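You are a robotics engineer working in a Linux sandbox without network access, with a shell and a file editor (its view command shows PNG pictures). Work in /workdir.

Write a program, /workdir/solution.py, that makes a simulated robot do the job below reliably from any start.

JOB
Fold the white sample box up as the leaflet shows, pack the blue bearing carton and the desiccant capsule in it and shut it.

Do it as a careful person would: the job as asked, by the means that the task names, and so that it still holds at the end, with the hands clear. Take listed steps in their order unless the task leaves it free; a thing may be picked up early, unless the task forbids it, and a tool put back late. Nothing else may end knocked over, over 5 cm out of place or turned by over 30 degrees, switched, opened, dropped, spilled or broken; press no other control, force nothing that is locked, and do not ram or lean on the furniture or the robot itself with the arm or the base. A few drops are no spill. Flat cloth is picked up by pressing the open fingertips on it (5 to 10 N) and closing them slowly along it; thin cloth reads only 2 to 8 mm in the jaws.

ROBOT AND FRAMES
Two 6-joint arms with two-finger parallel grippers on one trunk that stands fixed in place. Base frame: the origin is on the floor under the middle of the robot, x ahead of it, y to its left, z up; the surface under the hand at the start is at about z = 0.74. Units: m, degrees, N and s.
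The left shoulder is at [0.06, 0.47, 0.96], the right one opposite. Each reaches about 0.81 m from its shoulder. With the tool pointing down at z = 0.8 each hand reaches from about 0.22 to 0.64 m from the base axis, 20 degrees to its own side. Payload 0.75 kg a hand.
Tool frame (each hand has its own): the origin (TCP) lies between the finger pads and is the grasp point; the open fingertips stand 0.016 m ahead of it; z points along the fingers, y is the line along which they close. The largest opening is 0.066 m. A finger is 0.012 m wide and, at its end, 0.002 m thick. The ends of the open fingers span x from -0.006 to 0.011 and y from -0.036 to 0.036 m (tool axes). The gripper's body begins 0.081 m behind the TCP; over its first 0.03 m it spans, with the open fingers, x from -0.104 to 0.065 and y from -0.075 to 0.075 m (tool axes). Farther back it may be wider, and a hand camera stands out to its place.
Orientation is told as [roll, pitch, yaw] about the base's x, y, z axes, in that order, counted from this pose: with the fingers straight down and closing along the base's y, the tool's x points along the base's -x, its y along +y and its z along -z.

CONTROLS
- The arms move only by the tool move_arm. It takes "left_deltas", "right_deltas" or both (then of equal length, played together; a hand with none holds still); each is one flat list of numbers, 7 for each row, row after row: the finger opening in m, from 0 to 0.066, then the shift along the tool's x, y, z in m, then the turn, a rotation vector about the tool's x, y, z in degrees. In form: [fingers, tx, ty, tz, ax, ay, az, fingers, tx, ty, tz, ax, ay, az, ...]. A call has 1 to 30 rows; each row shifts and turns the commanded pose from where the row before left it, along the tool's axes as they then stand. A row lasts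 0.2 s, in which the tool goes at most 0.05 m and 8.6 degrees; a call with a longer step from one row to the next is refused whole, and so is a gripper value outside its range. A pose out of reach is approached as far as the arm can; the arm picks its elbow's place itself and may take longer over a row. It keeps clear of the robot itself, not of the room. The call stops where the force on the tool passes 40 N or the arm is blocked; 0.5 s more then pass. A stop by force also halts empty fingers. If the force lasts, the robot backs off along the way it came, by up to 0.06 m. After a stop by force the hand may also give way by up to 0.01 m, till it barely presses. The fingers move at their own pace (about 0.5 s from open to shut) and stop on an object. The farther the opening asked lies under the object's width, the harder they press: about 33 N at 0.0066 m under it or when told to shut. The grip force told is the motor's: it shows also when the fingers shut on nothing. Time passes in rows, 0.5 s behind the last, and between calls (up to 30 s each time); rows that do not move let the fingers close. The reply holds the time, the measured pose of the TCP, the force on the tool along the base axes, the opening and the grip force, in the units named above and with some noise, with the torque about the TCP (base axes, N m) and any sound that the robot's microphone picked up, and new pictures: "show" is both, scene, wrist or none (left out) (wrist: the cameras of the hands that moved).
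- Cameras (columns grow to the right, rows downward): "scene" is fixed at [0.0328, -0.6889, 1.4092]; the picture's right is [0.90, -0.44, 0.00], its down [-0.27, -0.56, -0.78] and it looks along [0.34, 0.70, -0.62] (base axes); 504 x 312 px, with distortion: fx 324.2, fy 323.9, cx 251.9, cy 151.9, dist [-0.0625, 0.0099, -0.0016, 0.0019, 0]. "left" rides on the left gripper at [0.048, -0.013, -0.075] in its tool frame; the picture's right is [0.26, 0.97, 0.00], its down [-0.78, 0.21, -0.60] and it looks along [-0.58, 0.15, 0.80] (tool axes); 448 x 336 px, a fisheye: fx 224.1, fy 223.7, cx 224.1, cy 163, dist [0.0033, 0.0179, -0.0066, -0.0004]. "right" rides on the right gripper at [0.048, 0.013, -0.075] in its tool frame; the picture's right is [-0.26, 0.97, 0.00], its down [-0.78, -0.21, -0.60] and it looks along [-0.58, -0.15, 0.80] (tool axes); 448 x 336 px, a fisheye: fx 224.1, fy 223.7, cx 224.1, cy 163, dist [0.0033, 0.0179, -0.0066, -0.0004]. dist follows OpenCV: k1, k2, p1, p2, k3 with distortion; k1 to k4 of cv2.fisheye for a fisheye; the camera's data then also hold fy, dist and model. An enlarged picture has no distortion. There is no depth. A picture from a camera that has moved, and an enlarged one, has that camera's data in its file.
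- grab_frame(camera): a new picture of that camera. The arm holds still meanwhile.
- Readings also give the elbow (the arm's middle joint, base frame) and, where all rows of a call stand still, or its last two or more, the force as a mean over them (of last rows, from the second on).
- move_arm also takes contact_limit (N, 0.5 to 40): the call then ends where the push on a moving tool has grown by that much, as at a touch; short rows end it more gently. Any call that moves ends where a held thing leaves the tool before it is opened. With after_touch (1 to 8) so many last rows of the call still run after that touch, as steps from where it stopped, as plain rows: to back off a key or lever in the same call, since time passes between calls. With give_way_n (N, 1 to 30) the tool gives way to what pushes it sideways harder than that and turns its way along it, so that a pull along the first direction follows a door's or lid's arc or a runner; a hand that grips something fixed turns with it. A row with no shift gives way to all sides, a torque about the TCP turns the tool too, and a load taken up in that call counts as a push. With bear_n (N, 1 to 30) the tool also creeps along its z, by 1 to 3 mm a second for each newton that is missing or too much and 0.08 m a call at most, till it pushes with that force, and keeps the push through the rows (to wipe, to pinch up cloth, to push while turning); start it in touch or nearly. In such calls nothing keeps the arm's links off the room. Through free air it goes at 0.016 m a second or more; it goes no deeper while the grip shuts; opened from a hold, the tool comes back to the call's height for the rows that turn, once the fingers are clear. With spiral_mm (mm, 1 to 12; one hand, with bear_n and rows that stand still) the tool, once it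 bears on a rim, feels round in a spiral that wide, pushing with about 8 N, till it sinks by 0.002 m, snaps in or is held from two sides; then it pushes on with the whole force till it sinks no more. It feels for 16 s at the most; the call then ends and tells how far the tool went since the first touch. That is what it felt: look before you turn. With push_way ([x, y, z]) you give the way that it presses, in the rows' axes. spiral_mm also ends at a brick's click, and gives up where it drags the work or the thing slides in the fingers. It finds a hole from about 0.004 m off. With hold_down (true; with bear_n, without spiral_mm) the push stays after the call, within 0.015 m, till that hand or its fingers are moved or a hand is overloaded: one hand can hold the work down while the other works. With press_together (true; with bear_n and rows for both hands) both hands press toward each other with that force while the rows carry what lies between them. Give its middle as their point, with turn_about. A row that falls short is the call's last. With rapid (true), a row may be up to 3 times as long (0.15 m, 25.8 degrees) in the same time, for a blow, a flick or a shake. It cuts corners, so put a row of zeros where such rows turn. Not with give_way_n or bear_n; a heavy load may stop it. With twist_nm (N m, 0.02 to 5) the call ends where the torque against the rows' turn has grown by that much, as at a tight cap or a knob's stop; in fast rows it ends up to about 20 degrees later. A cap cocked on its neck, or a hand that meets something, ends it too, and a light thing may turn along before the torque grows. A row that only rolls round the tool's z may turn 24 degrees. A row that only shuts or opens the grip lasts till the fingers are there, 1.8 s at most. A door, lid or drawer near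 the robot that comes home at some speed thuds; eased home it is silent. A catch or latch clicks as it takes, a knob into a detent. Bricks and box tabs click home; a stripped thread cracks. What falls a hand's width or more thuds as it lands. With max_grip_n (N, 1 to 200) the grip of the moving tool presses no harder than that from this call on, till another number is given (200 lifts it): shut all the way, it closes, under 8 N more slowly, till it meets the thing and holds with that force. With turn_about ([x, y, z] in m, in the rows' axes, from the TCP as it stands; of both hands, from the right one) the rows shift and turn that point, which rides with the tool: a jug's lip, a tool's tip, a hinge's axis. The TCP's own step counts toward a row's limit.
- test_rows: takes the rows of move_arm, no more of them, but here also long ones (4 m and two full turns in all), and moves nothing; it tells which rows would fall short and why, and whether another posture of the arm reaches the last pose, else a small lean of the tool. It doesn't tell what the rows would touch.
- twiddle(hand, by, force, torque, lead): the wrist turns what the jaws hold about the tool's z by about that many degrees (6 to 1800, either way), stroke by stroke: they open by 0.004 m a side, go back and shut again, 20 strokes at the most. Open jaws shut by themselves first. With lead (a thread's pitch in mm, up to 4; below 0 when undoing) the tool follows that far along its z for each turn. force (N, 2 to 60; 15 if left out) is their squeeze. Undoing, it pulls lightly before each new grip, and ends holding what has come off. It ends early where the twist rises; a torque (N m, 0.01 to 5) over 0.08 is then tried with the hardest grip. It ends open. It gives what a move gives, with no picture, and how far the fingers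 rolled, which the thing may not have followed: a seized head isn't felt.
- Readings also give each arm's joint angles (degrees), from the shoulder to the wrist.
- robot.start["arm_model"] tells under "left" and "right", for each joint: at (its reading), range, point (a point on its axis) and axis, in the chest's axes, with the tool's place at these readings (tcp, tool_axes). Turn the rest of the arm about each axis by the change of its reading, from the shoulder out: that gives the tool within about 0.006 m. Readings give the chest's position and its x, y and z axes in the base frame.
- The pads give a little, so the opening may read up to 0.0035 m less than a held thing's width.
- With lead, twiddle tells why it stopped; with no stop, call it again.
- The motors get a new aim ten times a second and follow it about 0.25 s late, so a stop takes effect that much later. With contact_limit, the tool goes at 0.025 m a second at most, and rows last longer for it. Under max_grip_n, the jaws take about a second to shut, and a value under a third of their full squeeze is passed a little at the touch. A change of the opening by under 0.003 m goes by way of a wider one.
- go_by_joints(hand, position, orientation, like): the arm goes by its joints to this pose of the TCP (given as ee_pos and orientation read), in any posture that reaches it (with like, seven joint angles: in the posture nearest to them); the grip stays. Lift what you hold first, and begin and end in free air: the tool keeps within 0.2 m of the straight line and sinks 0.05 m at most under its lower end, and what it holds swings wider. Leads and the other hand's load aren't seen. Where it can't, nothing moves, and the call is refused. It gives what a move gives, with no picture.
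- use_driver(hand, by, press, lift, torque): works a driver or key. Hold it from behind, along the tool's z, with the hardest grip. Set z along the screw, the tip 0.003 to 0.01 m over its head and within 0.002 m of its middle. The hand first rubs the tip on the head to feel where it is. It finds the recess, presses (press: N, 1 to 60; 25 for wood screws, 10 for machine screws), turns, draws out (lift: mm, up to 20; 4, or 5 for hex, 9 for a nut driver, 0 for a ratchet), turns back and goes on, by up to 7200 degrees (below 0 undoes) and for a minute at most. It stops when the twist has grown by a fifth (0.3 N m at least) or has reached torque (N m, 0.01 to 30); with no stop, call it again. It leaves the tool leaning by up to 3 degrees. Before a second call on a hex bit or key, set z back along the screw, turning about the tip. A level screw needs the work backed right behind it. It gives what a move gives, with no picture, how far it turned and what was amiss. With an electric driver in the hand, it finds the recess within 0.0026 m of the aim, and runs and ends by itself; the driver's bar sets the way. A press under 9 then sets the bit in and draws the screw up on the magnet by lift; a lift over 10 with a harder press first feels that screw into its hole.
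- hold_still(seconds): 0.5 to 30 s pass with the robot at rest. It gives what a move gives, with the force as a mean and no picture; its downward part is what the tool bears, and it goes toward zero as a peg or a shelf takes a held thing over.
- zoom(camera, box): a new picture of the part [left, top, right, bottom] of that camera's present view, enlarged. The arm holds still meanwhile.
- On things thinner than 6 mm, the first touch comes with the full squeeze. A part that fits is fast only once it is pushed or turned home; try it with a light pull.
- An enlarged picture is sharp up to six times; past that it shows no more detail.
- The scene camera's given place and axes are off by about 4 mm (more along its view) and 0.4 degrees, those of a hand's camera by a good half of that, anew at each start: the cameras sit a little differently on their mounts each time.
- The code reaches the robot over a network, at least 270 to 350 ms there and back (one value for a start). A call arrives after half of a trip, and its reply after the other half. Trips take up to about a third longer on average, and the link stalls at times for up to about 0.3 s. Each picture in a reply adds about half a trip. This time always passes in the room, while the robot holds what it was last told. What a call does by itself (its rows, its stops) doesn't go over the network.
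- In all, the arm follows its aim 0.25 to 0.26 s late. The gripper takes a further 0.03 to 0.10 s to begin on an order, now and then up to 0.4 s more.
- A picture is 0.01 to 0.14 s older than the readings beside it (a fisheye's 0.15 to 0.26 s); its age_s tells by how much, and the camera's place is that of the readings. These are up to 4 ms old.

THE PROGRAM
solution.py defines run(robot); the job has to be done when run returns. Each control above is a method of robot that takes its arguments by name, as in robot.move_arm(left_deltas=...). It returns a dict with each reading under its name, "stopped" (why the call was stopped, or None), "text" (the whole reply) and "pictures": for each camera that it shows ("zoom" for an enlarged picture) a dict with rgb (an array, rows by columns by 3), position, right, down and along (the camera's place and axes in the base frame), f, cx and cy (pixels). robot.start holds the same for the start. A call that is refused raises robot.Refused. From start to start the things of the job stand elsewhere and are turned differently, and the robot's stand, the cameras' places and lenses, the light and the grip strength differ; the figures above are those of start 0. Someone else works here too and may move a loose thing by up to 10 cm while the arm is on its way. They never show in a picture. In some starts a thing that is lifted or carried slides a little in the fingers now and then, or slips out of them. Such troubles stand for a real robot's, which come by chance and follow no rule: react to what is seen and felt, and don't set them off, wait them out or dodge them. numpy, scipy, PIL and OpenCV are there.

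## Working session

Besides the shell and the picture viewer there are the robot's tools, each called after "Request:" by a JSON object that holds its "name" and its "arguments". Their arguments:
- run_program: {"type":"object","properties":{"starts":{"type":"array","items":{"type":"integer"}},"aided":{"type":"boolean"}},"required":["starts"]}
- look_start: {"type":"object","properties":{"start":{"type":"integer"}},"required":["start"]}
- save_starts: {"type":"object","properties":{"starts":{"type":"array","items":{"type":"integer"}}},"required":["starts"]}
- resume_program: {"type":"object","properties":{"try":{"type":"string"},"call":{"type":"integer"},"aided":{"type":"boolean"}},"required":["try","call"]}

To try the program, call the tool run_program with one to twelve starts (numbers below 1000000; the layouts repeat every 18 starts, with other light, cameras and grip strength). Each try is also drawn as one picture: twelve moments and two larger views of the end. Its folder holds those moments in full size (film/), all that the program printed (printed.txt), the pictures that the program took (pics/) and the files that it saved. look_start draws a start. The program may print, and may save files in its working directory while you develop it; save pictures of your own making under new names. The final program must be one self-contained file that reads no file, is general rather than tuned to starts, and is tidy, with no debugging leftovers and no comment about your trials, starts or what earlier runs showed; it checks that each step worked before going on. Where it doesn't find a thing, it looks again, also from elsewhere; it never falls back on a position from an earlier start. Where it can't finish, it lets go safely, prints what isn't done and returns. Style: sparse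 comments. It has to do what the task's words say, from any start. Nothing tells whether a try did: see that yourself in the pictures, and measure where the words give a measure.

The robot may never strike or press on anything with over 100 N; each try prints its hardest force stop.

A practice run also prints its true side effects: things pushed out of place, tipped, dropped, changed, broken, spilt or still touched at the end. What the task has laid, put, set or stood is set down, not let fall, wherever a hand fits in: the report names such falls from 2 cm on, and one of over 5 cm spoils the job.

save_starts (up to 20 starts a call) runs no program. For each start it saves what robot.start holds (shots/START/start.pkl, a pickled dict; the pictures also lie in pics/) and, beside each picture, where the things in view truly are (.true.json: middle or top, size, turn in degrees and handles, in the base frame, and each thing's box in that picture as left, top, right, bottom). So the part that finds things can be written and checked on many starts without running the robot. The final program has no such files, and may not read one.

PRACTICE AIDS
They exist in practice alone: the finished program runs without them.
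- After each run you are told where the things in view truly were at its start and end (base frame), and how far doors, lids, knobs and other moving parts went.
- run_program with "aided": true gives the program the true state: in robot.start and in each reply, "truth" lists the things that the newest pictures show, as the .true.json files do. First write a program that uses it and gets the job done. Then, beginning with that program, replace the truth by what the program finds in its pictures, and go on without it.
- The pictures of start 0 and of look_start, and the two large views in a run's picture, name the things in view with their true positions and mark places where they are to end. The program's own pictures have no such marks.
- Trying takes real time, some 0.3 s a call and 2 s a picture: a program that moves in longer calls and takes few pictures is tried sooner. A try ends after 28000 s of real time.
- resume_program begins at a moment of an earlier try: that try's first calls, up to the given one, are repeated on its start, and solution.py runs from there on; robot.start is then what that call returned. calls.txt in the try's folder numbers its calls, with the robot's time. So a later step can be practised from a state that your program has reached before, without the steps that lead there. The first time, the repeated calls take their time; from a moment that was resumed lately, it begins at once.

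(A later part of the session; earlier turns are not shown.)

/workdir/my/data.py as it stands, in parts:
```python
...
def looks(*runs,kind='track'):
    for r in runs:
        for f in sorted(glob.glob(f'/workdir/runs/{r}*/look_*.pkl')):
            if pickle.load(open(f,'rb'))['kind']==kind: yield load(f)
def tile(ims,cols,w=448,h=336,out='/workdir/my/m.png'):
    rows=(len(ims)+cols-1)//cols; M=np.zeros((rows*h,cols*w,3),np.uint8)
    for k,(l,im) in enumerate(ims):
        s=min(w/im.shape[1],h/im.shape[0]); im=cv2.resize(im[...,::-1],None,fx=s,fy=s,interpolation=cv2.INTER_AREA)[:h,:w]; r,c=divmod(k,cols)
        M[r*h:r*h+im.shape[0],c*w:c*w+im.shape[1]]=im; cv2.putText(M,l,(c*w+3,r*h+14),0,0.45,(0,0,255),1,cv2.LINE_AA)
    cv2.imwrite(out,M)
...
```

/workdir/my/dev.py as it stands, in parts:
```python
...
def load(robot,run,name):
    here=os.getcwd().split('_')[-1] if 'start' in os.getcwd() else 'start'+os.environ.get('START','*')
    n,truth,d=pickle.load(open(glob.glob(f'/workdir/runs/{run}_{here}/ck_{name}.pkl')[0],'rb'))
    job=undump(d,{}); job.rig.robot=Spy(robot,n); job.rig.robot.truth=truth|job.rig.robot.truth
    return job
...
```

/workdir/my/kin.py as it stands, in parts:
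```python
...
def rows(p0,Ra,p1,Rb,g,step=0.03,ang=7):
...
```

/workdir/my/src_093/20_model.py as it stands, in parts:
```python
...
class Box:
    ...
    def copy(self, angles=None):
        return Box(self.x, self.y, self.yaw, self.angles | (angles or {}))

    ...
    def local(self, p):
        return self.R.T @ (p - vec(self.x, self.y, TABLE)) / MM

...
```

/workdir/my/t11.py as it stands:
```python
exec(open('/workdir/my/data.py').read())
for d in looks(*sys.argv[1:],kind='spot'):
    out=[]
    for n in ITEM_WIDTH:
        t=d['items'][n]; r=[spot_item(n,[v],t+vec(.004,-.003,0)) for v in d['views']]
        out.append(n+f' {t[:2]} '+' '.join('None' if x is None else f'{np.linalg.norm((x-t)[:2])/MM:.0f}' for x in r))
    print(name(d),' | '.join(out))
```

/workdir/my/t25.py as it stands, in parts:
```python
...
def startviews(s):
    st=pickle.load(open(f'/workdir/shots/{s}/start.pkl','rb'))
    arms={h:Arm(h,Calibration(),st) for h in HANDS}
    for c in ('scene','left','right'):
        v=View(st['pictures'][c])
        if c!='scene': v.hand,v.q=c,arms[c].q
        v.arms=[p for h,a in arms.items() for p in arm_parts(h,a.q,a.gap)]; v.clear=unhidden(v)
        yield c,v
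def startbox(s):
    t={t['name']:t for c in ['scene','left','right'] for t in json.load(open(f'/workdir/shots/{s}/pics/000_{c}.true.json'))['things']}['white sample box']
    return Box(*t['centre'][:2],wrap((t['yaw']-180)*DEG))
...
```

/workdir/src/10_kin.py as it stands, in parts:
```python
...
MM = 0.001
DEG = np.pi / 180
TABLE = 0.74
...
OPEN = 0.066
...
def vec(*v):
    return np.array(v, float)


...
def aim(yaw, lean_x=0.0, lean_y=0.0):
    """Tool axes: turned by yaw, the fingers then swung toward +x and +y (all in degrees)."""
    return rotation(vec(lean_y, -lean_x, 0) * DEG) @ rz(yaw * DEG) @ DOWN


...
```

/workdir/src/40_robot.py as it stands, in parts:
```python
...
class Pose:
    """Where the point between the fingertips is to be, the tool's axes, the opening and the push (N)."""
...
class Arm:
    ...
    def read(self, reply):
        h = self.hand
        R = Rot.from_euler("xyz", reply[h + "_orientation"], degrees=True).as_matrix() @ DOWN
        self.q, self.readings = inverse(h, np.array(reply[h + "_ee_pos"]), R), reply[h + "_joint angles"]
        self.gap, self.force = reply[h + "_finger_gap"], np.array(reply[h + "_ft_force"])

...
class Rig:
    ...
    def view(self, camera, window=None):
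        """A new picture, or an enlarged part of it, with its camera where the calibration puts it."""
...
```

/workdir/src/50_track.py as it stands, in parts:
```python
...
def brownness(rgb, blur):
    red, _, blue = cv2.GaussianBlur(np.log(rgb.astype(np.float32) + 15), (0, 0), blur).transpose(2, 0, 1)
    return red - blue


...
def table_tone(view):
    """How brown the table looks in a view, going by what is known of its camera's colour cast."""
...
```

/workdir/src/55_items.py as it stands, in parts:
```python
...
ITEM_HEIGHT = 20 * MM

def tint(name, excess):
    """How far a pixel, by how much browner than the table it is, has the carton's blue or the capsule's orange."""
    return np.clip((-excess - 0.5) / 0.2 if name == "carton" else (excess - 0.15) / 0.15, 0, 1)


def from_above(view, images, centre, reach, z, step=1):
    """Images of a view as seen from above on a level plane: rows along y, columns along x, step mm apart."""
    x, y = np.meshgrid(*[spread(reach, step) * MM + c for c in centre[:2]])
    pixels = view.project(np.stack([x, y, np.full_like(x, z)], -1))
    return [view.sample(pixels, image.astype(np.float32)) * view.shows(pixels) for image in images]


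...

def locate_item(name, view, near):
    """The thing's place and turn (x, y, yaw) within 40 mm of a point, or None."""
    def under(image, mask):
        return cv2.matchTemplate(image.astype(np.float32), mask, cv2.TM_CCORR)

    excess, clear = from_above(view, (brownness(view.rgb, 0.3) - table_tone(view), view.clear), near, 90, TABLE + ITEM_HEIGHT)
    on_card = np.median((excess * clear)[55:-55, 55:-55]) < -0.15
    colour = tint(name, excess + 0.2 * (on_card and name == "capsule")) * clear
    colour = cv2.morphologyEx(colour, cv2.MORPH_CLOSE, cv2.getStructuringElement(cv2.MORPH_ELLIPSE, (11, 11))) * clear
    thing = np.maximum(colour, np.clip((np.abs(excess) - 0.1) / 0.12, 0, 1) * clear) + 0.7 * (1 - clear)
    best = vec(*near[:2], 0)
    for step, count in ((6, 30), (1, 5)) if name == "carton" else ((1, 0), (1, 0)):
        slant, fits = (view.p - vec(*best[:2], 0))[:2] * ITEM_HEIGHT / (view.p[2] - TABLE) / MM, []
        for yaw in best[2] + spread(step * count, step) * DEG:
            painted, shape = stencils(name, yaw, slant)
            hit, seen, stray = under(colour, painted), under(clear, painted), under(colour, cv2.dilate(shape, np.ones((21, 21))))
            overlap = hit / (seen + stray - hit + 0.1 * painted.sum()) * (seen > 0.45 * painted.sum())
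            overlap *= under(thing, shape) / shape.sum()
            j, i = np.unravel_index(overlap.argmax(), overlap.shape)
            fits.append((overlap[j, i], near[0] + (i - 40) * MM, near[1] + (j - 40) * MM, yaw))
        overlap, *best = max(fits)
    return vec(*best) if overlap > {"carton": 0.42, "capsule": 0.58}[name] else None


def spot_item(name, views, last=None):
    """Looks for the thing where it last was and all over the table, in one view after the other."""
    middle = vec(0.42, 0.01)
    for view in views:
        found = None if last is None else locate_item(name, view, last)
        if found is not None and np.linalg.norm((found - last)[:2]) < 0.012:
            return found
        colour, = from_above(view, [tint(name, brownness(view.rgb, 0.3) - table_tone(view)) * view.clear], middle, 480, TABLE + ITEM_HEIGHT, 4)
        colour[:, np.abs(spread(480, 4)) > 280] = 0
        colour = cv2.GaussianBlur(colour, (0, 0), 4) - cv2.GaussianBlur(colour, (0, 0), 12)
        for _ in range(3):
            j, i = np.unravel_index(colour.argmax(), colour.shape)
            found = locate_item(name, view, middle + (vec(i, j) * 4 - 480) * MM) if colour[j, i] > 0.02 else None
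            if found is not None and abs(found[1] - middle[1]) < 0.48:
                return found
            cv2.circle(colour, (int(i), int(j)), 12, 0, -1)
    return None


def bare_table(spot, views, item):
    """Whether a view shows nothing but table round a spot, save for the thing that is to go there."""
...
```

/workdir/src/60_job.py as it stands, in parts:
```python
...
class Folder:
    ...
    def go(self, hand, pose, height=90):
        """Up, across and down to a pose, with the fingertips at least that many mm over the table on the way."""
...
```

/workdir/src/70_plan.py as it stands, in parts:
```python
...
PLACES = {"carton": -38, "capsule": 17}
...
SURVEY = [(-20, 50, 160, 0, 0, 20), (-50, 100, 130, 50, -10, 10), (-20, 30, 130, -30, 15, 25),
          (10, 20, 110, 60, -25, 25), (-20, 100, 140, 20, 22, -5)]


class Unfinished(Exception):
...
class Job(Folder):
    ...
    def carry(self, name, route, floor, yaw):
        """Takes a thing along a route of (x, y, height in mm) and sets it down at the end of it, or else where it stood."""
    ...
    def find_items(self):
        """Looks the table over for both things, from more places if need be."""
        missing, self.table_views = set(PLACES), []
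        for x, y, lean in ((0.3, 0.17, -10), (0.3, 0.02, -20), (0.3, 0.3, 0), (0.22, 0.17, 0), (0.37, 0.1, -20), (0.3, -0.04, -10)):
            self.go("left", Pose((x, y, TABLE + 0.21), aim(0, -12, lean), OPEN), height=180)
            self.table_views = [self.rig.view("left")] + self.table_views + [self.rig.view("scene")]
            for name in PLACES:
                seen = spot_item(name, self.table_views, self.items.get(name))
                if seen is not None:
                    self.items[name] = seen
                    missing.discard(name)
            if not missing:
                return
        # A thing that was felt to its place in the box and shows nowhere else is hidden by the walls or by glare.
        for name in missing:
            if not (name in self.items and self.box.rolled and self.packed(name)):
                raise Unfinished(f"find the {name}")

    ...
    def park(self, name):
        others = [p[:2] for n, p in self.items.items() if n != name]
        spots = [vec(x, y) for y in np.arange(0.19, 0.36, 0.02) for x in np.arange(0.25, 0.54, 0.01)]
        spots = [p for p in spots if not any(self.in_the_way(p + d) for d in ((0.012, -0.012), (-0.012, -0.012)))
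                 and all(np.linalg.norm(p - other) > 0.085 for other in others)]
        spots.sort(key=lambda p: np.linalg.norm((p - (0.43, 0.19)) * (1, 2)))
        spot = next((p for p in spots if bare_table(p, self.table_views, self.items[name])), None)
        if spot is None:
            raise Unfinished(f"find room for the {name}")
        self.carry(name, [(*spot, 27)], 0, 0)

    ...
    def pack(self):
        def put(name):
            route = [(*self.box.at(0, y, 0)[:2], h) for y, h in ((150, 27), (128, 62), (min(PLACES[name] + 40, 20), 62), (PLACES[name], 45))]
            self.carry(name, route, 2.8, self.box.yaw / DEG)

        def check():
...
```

View /workdir/my/m.png

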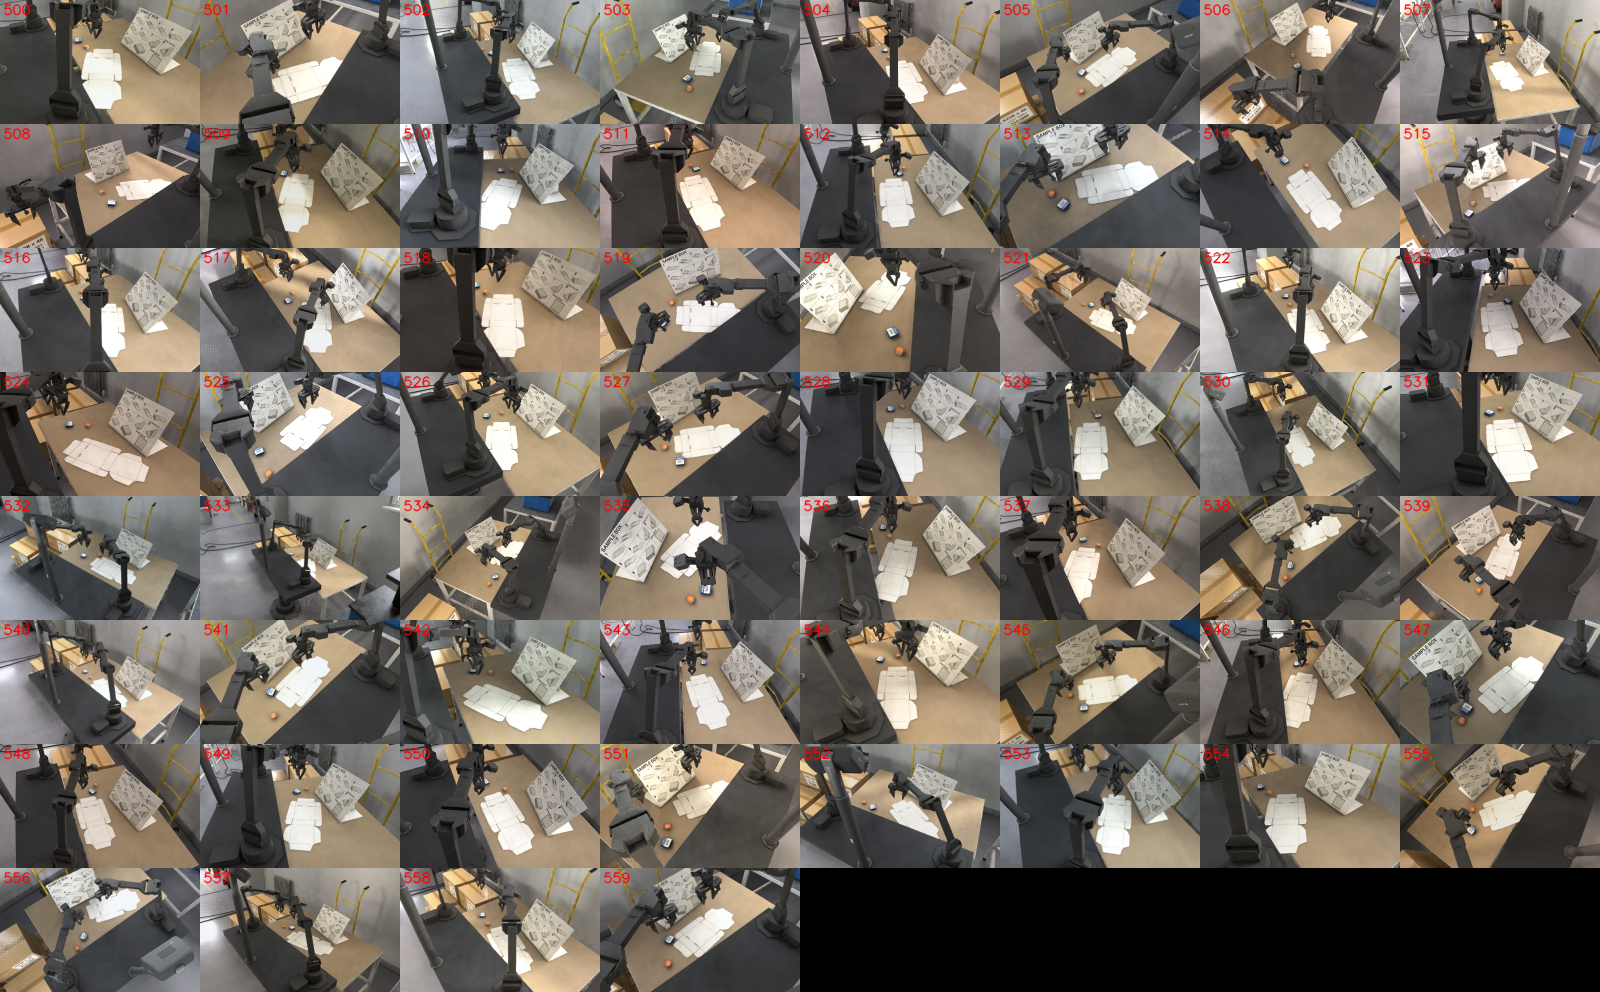

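```bash
cd /workdir && cat > my/t30.py <<'E'
__name__='x'; exec(open('/workdir/my/t25.py').read())
S=sorted(map(int,os.listdir('shots')))
for L in range(18):
    out=[]
    for s in S:
        if s%18==L:
            b=startbox(s); T={t['name']:t for c in ['scene','left','right'] for t in json.load(open(f'/workdir/shots/{s}/pics/000_{c}.true.json'))['things']}
            it=' '.join(f"{T[n]['centre'][0]*100:.0f},{T[n]['centre'][1]*100:.0f}" if n in T else '-' for n in ('blue bearing carton','desiccant capsule'))
            out.append(f'{s}: {b.x:.3f} {b.y:.3f} {b.yaw/DEG:.0f} {it}')
    print(' | '.join(out))
print({t['name'] for s in S for c in ['scene','left','right'] for t in json.load(open(f'/workdir/shots/{s}/pics/000_{c}.true.json'))['things'] if 'white sample' not in t['name']})
E
python3 my/t30.py
```

```text
0: 0.343 -0.057 -14 36,35 34,20 | 504: 0.343 -0.057 -14 36,35 34,20 | 522: 0.343 -0.057 -14 36,35 34,20 | 540: 0.343 -0.057 -14 36,35 34,20 | 558: 0.343 -0.057 -14 36,35 34,20
1: 0.351 -0.089 8 44,10 29,20 | 505: 0.351 -0.089 8 44,10 29,20 | 523: 0.351 -0.089 8 44,10 29,20 | 541: 0.351 -0.089 8 44,10 29,20 | 559: 0.351 -0.089 8 44,10 29,20
2: 0.443 -0.219 31 44,16 56,7 | 506: 0.443 -0.219 31 44,16 56,7 | 524: 0.443 -0.219 31 44,16 56,7 | 542: 0.443 -0.219 31 44,16 56,7
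3: 0.365 -0.040 9 42,31 24,35 | 507: 0.365 -0.040 9 42,31 24,35 | 525: 0.365 -0.040 9 42,31 24,35 | 543: 0.365 -0.040 9 42,31 24,35
4: 0.359 -0.254 -28 36,4 51,2 | 508: 0.359 -0.254 -28 36,4 51,2 | 526: 0.359 -0.254 -28 36,4 51,2 | 544: 0.359 -0.254 -28 36,4 51,2
5: 0.361 -0.112 -30 32,10 47,12 | 509: 0.361 -0.112 -30 32,10 47,12 | 527: 0.361 -0.112 -30 32,10 47,12 | 545: 0.361 -0.112 -30 32,10 47,12
6: 0.322 -0.153 -24 34,16 44,16 | 510: 0.322 -0.153 -24 34,16 44,16 | 528: 0.322 -0.153 -24 34,16 44,16 | 546: 0.322 -0.153 -24 34,16 44,16
7: 0.332 -0.121 -11 44,13 42,20 | 511: 0.332 -0.121 -11 44,13 42,20 | 529: 0.332 -0.121 -11 44,13 42,20 | 547: 0.332 -0.121 -11 44,13 42,20
8: 0.344 -0.081 -4 42,16 48,24 | 512: 0.344 -0.081 -4 42,16 48,24 | 530: 0.344 -0.081 -4 42,16 48,24 | 548: 0.344 -0.081 -4 42,16 48,24
9: 0.366 -0.135 -20 37,16 47,18 | 513: 0.366 -0.135 -20 37,16 47,18 | 531: 0.366 -0.135 -20 37,16 47,18 | 549: 0.366 -0.135 -20 37,16 47,18
10: 0.420 -0.074 0 42,26 54,12 | 514: 0.420 -0.073 0 42,26 54,12 | 532: 0.420 -0.074 0 42,26 54,12 | 550: 0.420 -0.074 0 42,26 54,12
11: 0.308 -0.089 -31 28,30 35,21 | 515: 0.308 -0.089 -31 28,30 35,21 | 533: 0.308 -0.089 -31 28,30 35,21 | 551: 0.308 -0.089 -31 28,30 35,21
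12: 0.367 -0.054 -31 30,28 32,38 | 516: 0.367 -0.054 -31 30,28 32,38 | 534: 0.367 -0.054 -31 30,28 32,38 | 552: 0.367 -0.054 -31 30,28 32,38
13: 0.436 -0.171 -34 32,9 40,15 | 517: 0.436 -0.171 -34 32,9 40,15 | 535: 0.436 -0.171 -34 32,9 40,15 | 553: 0.436 -0.171 -34 32,9 40,15
14: 0.380 -0.131 -30 34,22 37,10 | 500: 0.380 -0.131 -30 34,22 37,10 | 518: 0.380 -0.131 -30 34,22 37,10 | 536: 0.380 -0.131 -30 34,22 37,10 | 554: 0.380 -0.131 -30 34,22 37,10
15: 0.328 -0.040 -37 45,22 54,8 | 501: 0.328 -0.040 -37 45,22 54,8 | 519: 0.328 -0.040 -37 45,22 54,8 | 537: 0.328 -0.040 -37 45,22 54,8 | 555: 0.328 -0.040 -37 45,22 54,8
16: 0.397 -0.188 -16 28,15 23,26 | 502: 0.397 -0.188 -16 28,15 23,26 | 520: 0.397 -0.188 -16 28,15 23,26 | 538: 0.397 -0.188 -16 28,15 23,26 | 556: 0.397 -0.188 -16 28,15 23,26
17: 0.396 0.010 15 44,27 39,35 | 503: 0.396 0.010 15 44,27 39,35 | 521: 0.396 0.010 15 44,27 39,35 | 539: 0.396 0.010 15 44,27 39,35 | 557: 0.396 0.010 15 44,27 39,35
{'leaflet', 'desiccant capsule', 'blue bearing carton'}
```

```bash
cd /workdir && cat > my/t31.py <<'E'
__name__='x'; exec(open('/workdir/my/t25.py').read())
S=sorted(map(int,os.listdir('shots'))); rows=[]; ims=[]
for s in S:
    for c,v in startviews(s):
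        if c=='scene': continue
        T={t['name']:t for t in json.load(open(f'/workdir/shots/{s}/pics/000_{c}.true.json'))['things']}
        for n,full in (('capsule','desiccant capsule'),('carton','blue bearing carton')):
            if full not in T: continue
            l,t,r,b=T[full]['box']
            if not (v.clear[max(t-3,0):b+3,max(l-3,0):r+3].all() and r-l>12): continue
            e=(brownness(v.rgb,.3)-table_tone(v))[t:b,l:r]
            rows.append((n,np.percentile(e,80) if n=='capsule' else -np.percentile(e,15),s,c,v.rgb[max(t-8,0):b+8,max(l-8,0):r+8],table_tone(v)))
for n in ('capsule','carton'):
    R=sorted([r for r in rows if r[0]==n],key=lambda r:r[1]); print(n,len(R),[f'{r[1]:.2f}({r[2]}{r[3][0]} T{r[5]:.2f})' for r in R[:8]],'median',R[len(R)//2][1])
    ims+=[(f'{r[2]}',r[4]) for r in R[:7]+[R[len(R)//2]]]
tile(ims,8,180,180)
E
python3 my/t31.py
```

```text
Traceback (most recent call last):
  File "/workdir/my/t31.py", line 9, in <module>
    l,t,r,b=T[full]['box']
            ~~~~~~~^^^^^^^
KeyError: 'box'
```

View /workdir/my/m.png

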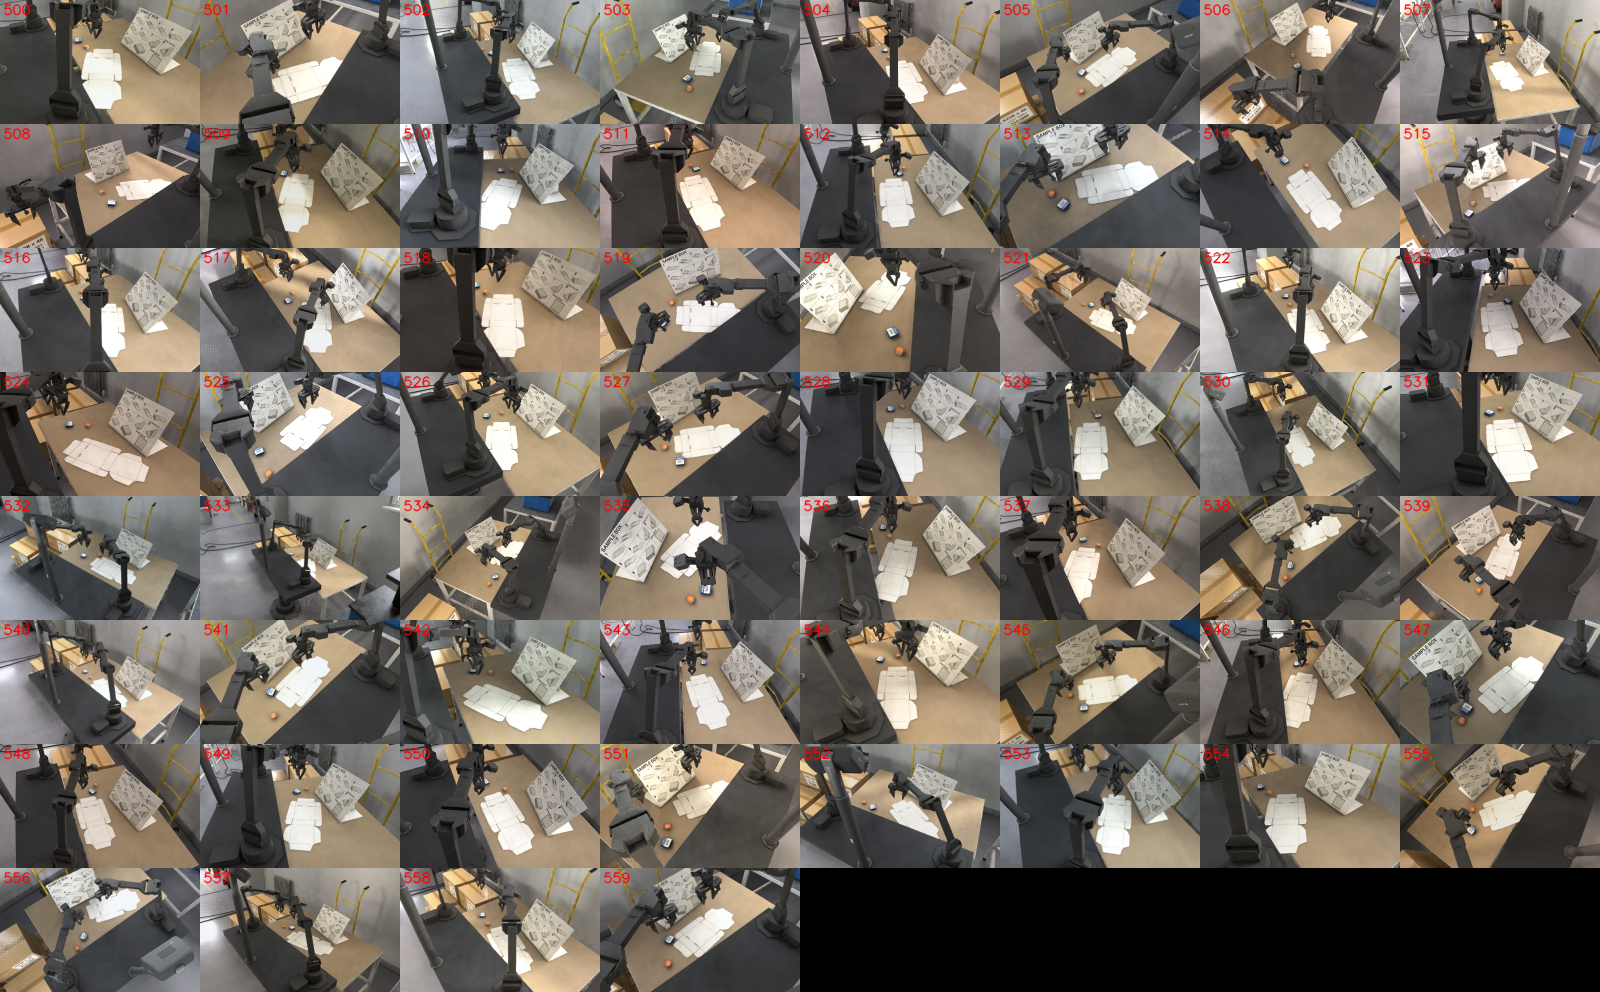

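```bash
cd /workdir && sed -i "s/if full not in T: continue/if 'box' not in T.get(full,{}): continue/" my/t31.py && python3 my/t31.py
```

```text
capsule 72 ['-0.25(525r T0.25)', '0.24(540r T0.34)', '0.33(557r T0.36)', '0.39(6r T0.47)', '0.43(500r T0.36)', '0.46(518r T0.41)', '0.47(510r T0.22)', '0.47(558r T0.45)'] median 0.6911812
carton 60 ['0.55(536l T0.38)', '0.58(523l T0.27)', '0.59(540r T0.34)', '0.59(542l T0.36)', '0.62(0l T0.30)', '0.62(14l T0.35)', '0.63(554l T0.33)', '0.63(500l T0.42)'] median 0.71604025
```

View /workdir/my/m.png

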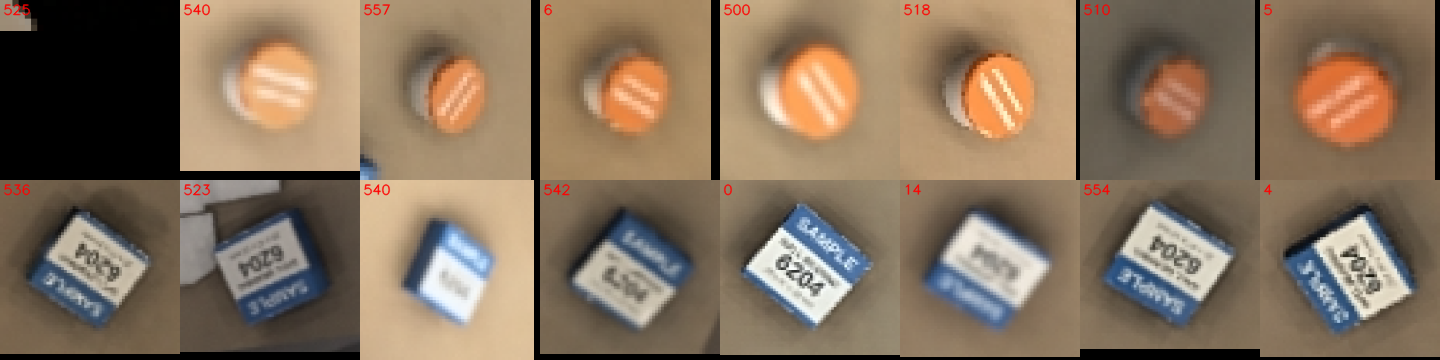

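```bash
cd /workdir && python3 - <<'E'
def sub(f,a,b):
    s=open(f).read(); assert s.count(a)==1,(f,a,s.count(a)); open(f,'w').write(s.replace(a,b))
sub('src/55_items.py','''def tint(name, excess):
    """How far a pixel, by how much browner than the table it is, has the carton's blue or the capsule's orange."""
''','''def extra_brown(view):
    """How much browner than the table each pixel is; where its red is clipped, the picture understates that."""
    excess, red = brownness(view.rgb, 0.3) - table_tone(view), view.rgb[..., 0]
    return excess * np.where((excess > 0) & (red > np.percentile(red, 99.5) - 12), 2, 1)


def tint(name, excess):
    """How far a pixel with so much extra brown has the carton's blue or the capsule's orange."""
''')
sub('src/55_items.py',"(brownness(view.rgb, 0.3) - table_tone(view), view.clear), near","(extra_brown(view), view.clear), near")
sub('src/55_items.py',"tint(name, brownness(view.rgb, 0.3) - table_tone(view))","tint(name, extra_brown(view))")
sub('src/70_plan.py','''        for x, y, lean in ((0.3, 0.17, -10), (0.3, 0.02, -20), (0.3, 0.3, 0), (0.22, 0.17, 0), (0.37, 0.1, -20), (0.3, -0.04, -10)):
            self.go("left", Pose((x, y, TABLE + 0.21), aim(0, -12, lean), OPEN), height=180)
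            self.table_views = [self.rig.view("left")] + self.table_views + [self.rig.view("scene")]
            for name in PLACES:
''','''        for x, y, lean in SEARCH:
            self.go("left", Pose((x, y, TABLE + 0.21), aim(0, -12, lean), OPEN), height=180)
            self.table_views.insert(0, self.rig.view("left"))
            if len(self.table_views) == len(SEARCH):
                self.table_views.append(self.rig.view("scene"))
            for name in PLACES:
''')
sub('src/70_plan.py','''(-20, 100, 140, 20, 22, -5)]
''','''(-20, 100, 140, 20, 22, -5)]
SEARCH = [(0.3, 0.17, -10), (0.3, 0.02, -20), (0.3, 0.3, 0), (0.22, 0.17, 0), (0.37, 0.1, -20), (0.3, -0.04, -10)]
''')
sub('src/70_plan.py','''        spot = next((p for p in spots if bare_table(p, self.table_views, self.items[name])), None)
''','''        views = self.table_views + [self.rig.view("scene")]
        spot = next((p for p in spots if bare_table(p, views, self.items[name])), None)
''')
E
sed -i "s/if c=='scene':$/if c=='scene': continue\n        if 0:/" my/t27.py; (OMP_NUM_THREADS=1 timeout 550 python3 my/t27.py 0 > /tmp/a.txt 2>&1 & OMP_NUM_THREADS=1 timeout 550 python3 my/t27.py 1 > /tmp/b.txt 2>&1; wait); sort -n /tmp/a.txt /tmp/b.txt; OMP_NUM_THREADS=1 python3 my/t11.py 095 094 093 | cut -c1-150 | grep -v "] [0-4] .*] [0-4] "; python3 build.py my/e4.py
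```

```text
11  right:capsule off 41
511  left:carton off 37 left:capsule off 43
512  right:carton MISSED(T0.33)
513  right:capsule off 38
515  right:capsule off 47
526  right:capsule off 44
540  right:capsule MISSED(T0.34)
544  right:capsule off 46
549  right:capsule off 39
095.14:57 carton [ 0.36 -0.11] 5 7 | capsule [0.52 0.19] 0 None
095.14:62 carton [ 0.36 -0.11] None 7 | capsule [ 0.36 -0.06] 3 None
095.2:63 carton [ 0.36 -0.11] 6 5 | capsule [ 0.35 -0.06] 1 None
094.0:02 carton [0.37 0.35] None None | capsule [0.34 0.2 ] 4 None
094.0:05 carton [0.37 0.35] None None None None | capsule [0.34 0.2 ] None 4 None None
094.0:11 carton [0.37 0.35] 4 None None None None None | capsule [0.34 0.2 ] None None 4 None None None
094.0:19 carton [0.37 0.35] None None | capsule [0.43 0.19] 3 None
094.0:24 carton [0.37 0.35] None None None None | capsule [0.43 0.19] None 3 None None
094.0:33 carton [0.37 0.35] 4 None None None None None | capsule [0.43 0.19] None None 3 None None None
094.0:71 carton [0.36 0.35] None None | capsule [0.43 0.19] 1 None
094.0:76 carton [0.36 0.35] None None None None | capsule [0.43 0.19] None 1 None None
094.0:85 carton [0.36 0.35] 1 None None None None None | capsule [0.43 0.19] None None 1 None None None
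093.3:01 carton [0.42 0.31] None None | capsule [0.25 0.35] 3 None
093.3:04 carton [0.42 0.31] None None None None | capsule [0.25 0.35] None 3 None None
093.3:42 carton [0.42 0.31] None None | capsule [0.25 0.35] 3 None
093.3:45 carton [0.42 0.31] None None None None | capsule [0.25 0.35] None 3 None None
093.3:54 carton [0.38 0.31] None None | capsule [0.25 0.35] 3 None
093.3:56 carton [0.38 0.31] None None None None | capsule [0.25 0.35] None 3 None None
093.3:68 carton [ 0.36 -0.12] None 9 | capsule [ 0.36 -0.06] 4 4
093.6:55 carton [ 0.35 -0.11] 40 6 | capsule [ 0.36 -0.06] None 5
```

```bash
cd /workdir && cat > my/t32.py <<'E'
__name__='x'; exec(open('/workdir/my/t25.py').read())
ims=[]
def show(l,n,v,t):
    e,clear,*rgb=from_above(v,(extra_brown(v),v.clear,*v.rgb.transpose(2,0,1)),t,90,TABLE+ITEM_HEIGHT)
    im=np.stack(rgb,-1).astype(np.uint8).copy(); r=spot_item(n,[v],t)
    if r is not None: cv2.circle(im,tuple(int(x) for x in (r-t)[:2]/MM+90),3,(255,0,0),-1)
    ims.extend([(l+f' T{table_tone(v):.2f}',im),('',np.dstack([tint(n,e)*255,clear*60,np.clip(e*200+128,0,255)*0]).astype(np.uint8))]); print(l,np.percentile(e[72:108,72:108],[10,50,90]))
for f,n in (('093_start6/look_055','carton'),('093_start6/look_055','capsule'),('095_start14/look_062','carton'),('093_start3/look_068','carton')):
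    d=load(f'runs/{f}.pkl'); show(f[:11],n,d['views'][0],d['items'][n])
v=dict(startviews(540))['right']; show('540','capsule',v,vec(.335,.18,0))
v=dict(startviews(557))['right']; show('557','capsule',v,vec(.39,.35,0))
tile(ims,6,270,270)
E
python3 my/t32.py
```

```text
093_start6/ [-0.78 -0.45 -0.34]
093_start6/ [-0.19  0.13  0.71]
095_start14 [-0.77 -0.29 -0.28]
093_start3/ [-0.89 -0.36 -0.3 ]
540 [0.   0.02 0.35]
557 [-0.01  0.23  0.49]
```

View /workdir/my/m.png

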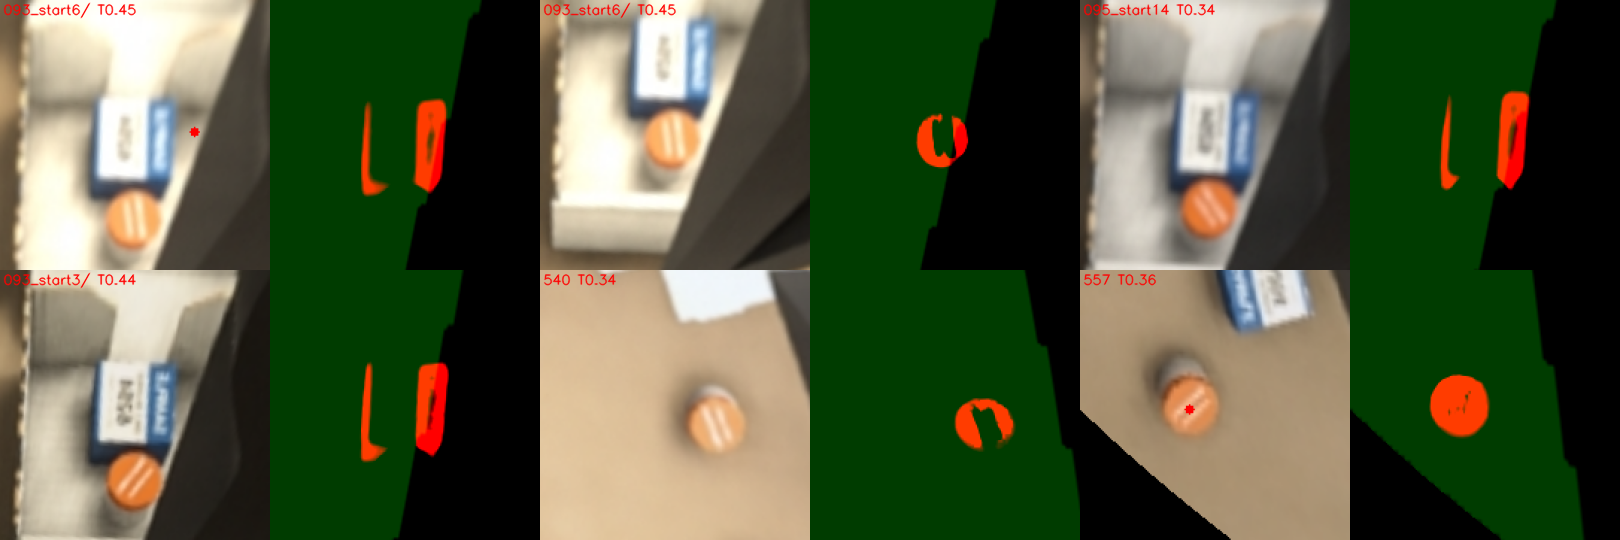

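```bash
cd /workdir && python3 - <<'E'
def sub(f,a,b):
    s=open(f).read(); assert s.count(a)==1,(f,a,s.count(a)); open(f,'w').write(s.replace(a,b))
sub('src/55_items.py','''def locate_item(name, view, near):
    """The thing's place and turn (x, y, yaw) within 40 mm of a point, or None."""''','''def locate_item(name, view, near, in_sight=0.45):
    """The thing's place and turn (x, y, yaw) within 40 mm of a point, if that share of it shows there; else None."""''')
sub('src/55_items.py','''    colour = cv2.morphologyEx(colour, cv2.MORPH_CLOSE, cv2.getStructuringElement(cv2.MORPH_ELLIPSE, (11, 11))) * clear
''','''    print_size = 11 if name == "carton" else 21
    colour = cv2.morphologyEx(colour, cv2.MORPH_CLOSE, cv2.getStructuringElement(cv2.MORPH_ELLIPSE, (print_size,) * 2)) * clear
''')
sub('src/55_items.py','''            overlap *= under(thing, shape) / shape.sum()
''','''            overlap *= under(thing, shape) / shape.sum() * (under(clear, shape) > in_sight * shape.sum())
''')
sub('src/55_items.py','''middle + (vec(i, j) * 4 - 480) * MM) if''','''middle + (vec(i, j) * 4 - 480) * MM, 0.75) if''')
sub('src/70_plan.py','''            self.carry(name, route, 2.8, self.box.yaw / DEG)
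''','''            inside = np.all(np.abs(self.box.local(vec(*self.items[name][:2], TABLE))) < 76)
            self.carry(name, route[-1:] if inside else route, 2.8, self.box.yaw / DEG)
''')
E
(OMP_NUM_THREADS=1 timeout 550 python3 my/t27.py 0 > /tmp/a.txt 2>&1 & OMP_NUM_THREADS=1 timeout 550 python3 my/t27.py 1 > /tmp/b.txt 2>&1; wait); sort -n /tmp/a.txt /tmp/b.txt | grep -v "off [34]"; OMP_NUM_THREADS=1 python3 my/t11.py 095 094 093 | cut -c1-150 | grep -v "] [0-4] .*] [0-4] " | grep -v "^094.0\|093.3:[045]"; cat > my/t33.py <<'E'
exec(open('/workdir/my/data.py').read())
out=[]
for d in looks(*sys.argv[1:],kind='locate'):
    v=d['views'][0]; n=d['name']; t=d['items'][n]
    if v.hand!='left' or v.p[2]>.93: continue
    r=locate_item(n,v,d['near']); out.append(name(d)+n[:3]+('None' if r is None else f'{np.linalg.norm((r-t)[:2])/MM:.1f}'))
print(' '.join(out))
E
OMP_NUM_THREADS=1 python3 my/t33.py 08 09; python3 build.py my/e4.py
```

```text
8  right:carton MISSED(T0.22)
11  right:capsule MISSED(T0.37)
512  right:carton MISSED(T0.33)
515  right:capsule MISSED(T0.36)
536  right:carton MISSED(T0.32)
553  right:capsule MISSED(T0.24)
095.14:57 carton [ 0.36 -0.11] 5 7 | capsule [0.52 0.19] 0 None
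095.14:62 carton [ 0.36 -0.11] None 7 | capsule [ 0.36 -0.06] 3 None
095.2:63 carton [ 0.36 -0.11] 6 5 | capsule [ 0.35 -0.06] 1 None
093.3:68 carton [ 0.36 -0.12] None 9 | capsule [ 0.36 -0.06] 4 4
088.11:11car0.0 088.11:14cap1.0 089.13:05cap1.2 089.13:10car1.0 089.4:10car1.4 089.4:16cap1.5 093.3:52car3.1 093.3:61car4.0 093.3:66cap3.7 093.6:04cap1.2 093.6:08car1.5 093.6:48car2.7 093.6:53cap2.8 094.0:18cap4.0 094.0:91car2.4 094.0:96cap1.4 094.1:04cap1.2 094.1:08car0.9 094.1:44car0.3 094.1:49cap0.5 094.2:04car1.5 094.2:08cap1.4 095.10:04cap1.1 095.14:05car0.9 095.14:09cap0.9 095.14:55car0.4 095.14:60cap0.4 095.2:06car1.9 095.2:14cap1.3 095.2:56car0.6 095.2:61cap0.6
```

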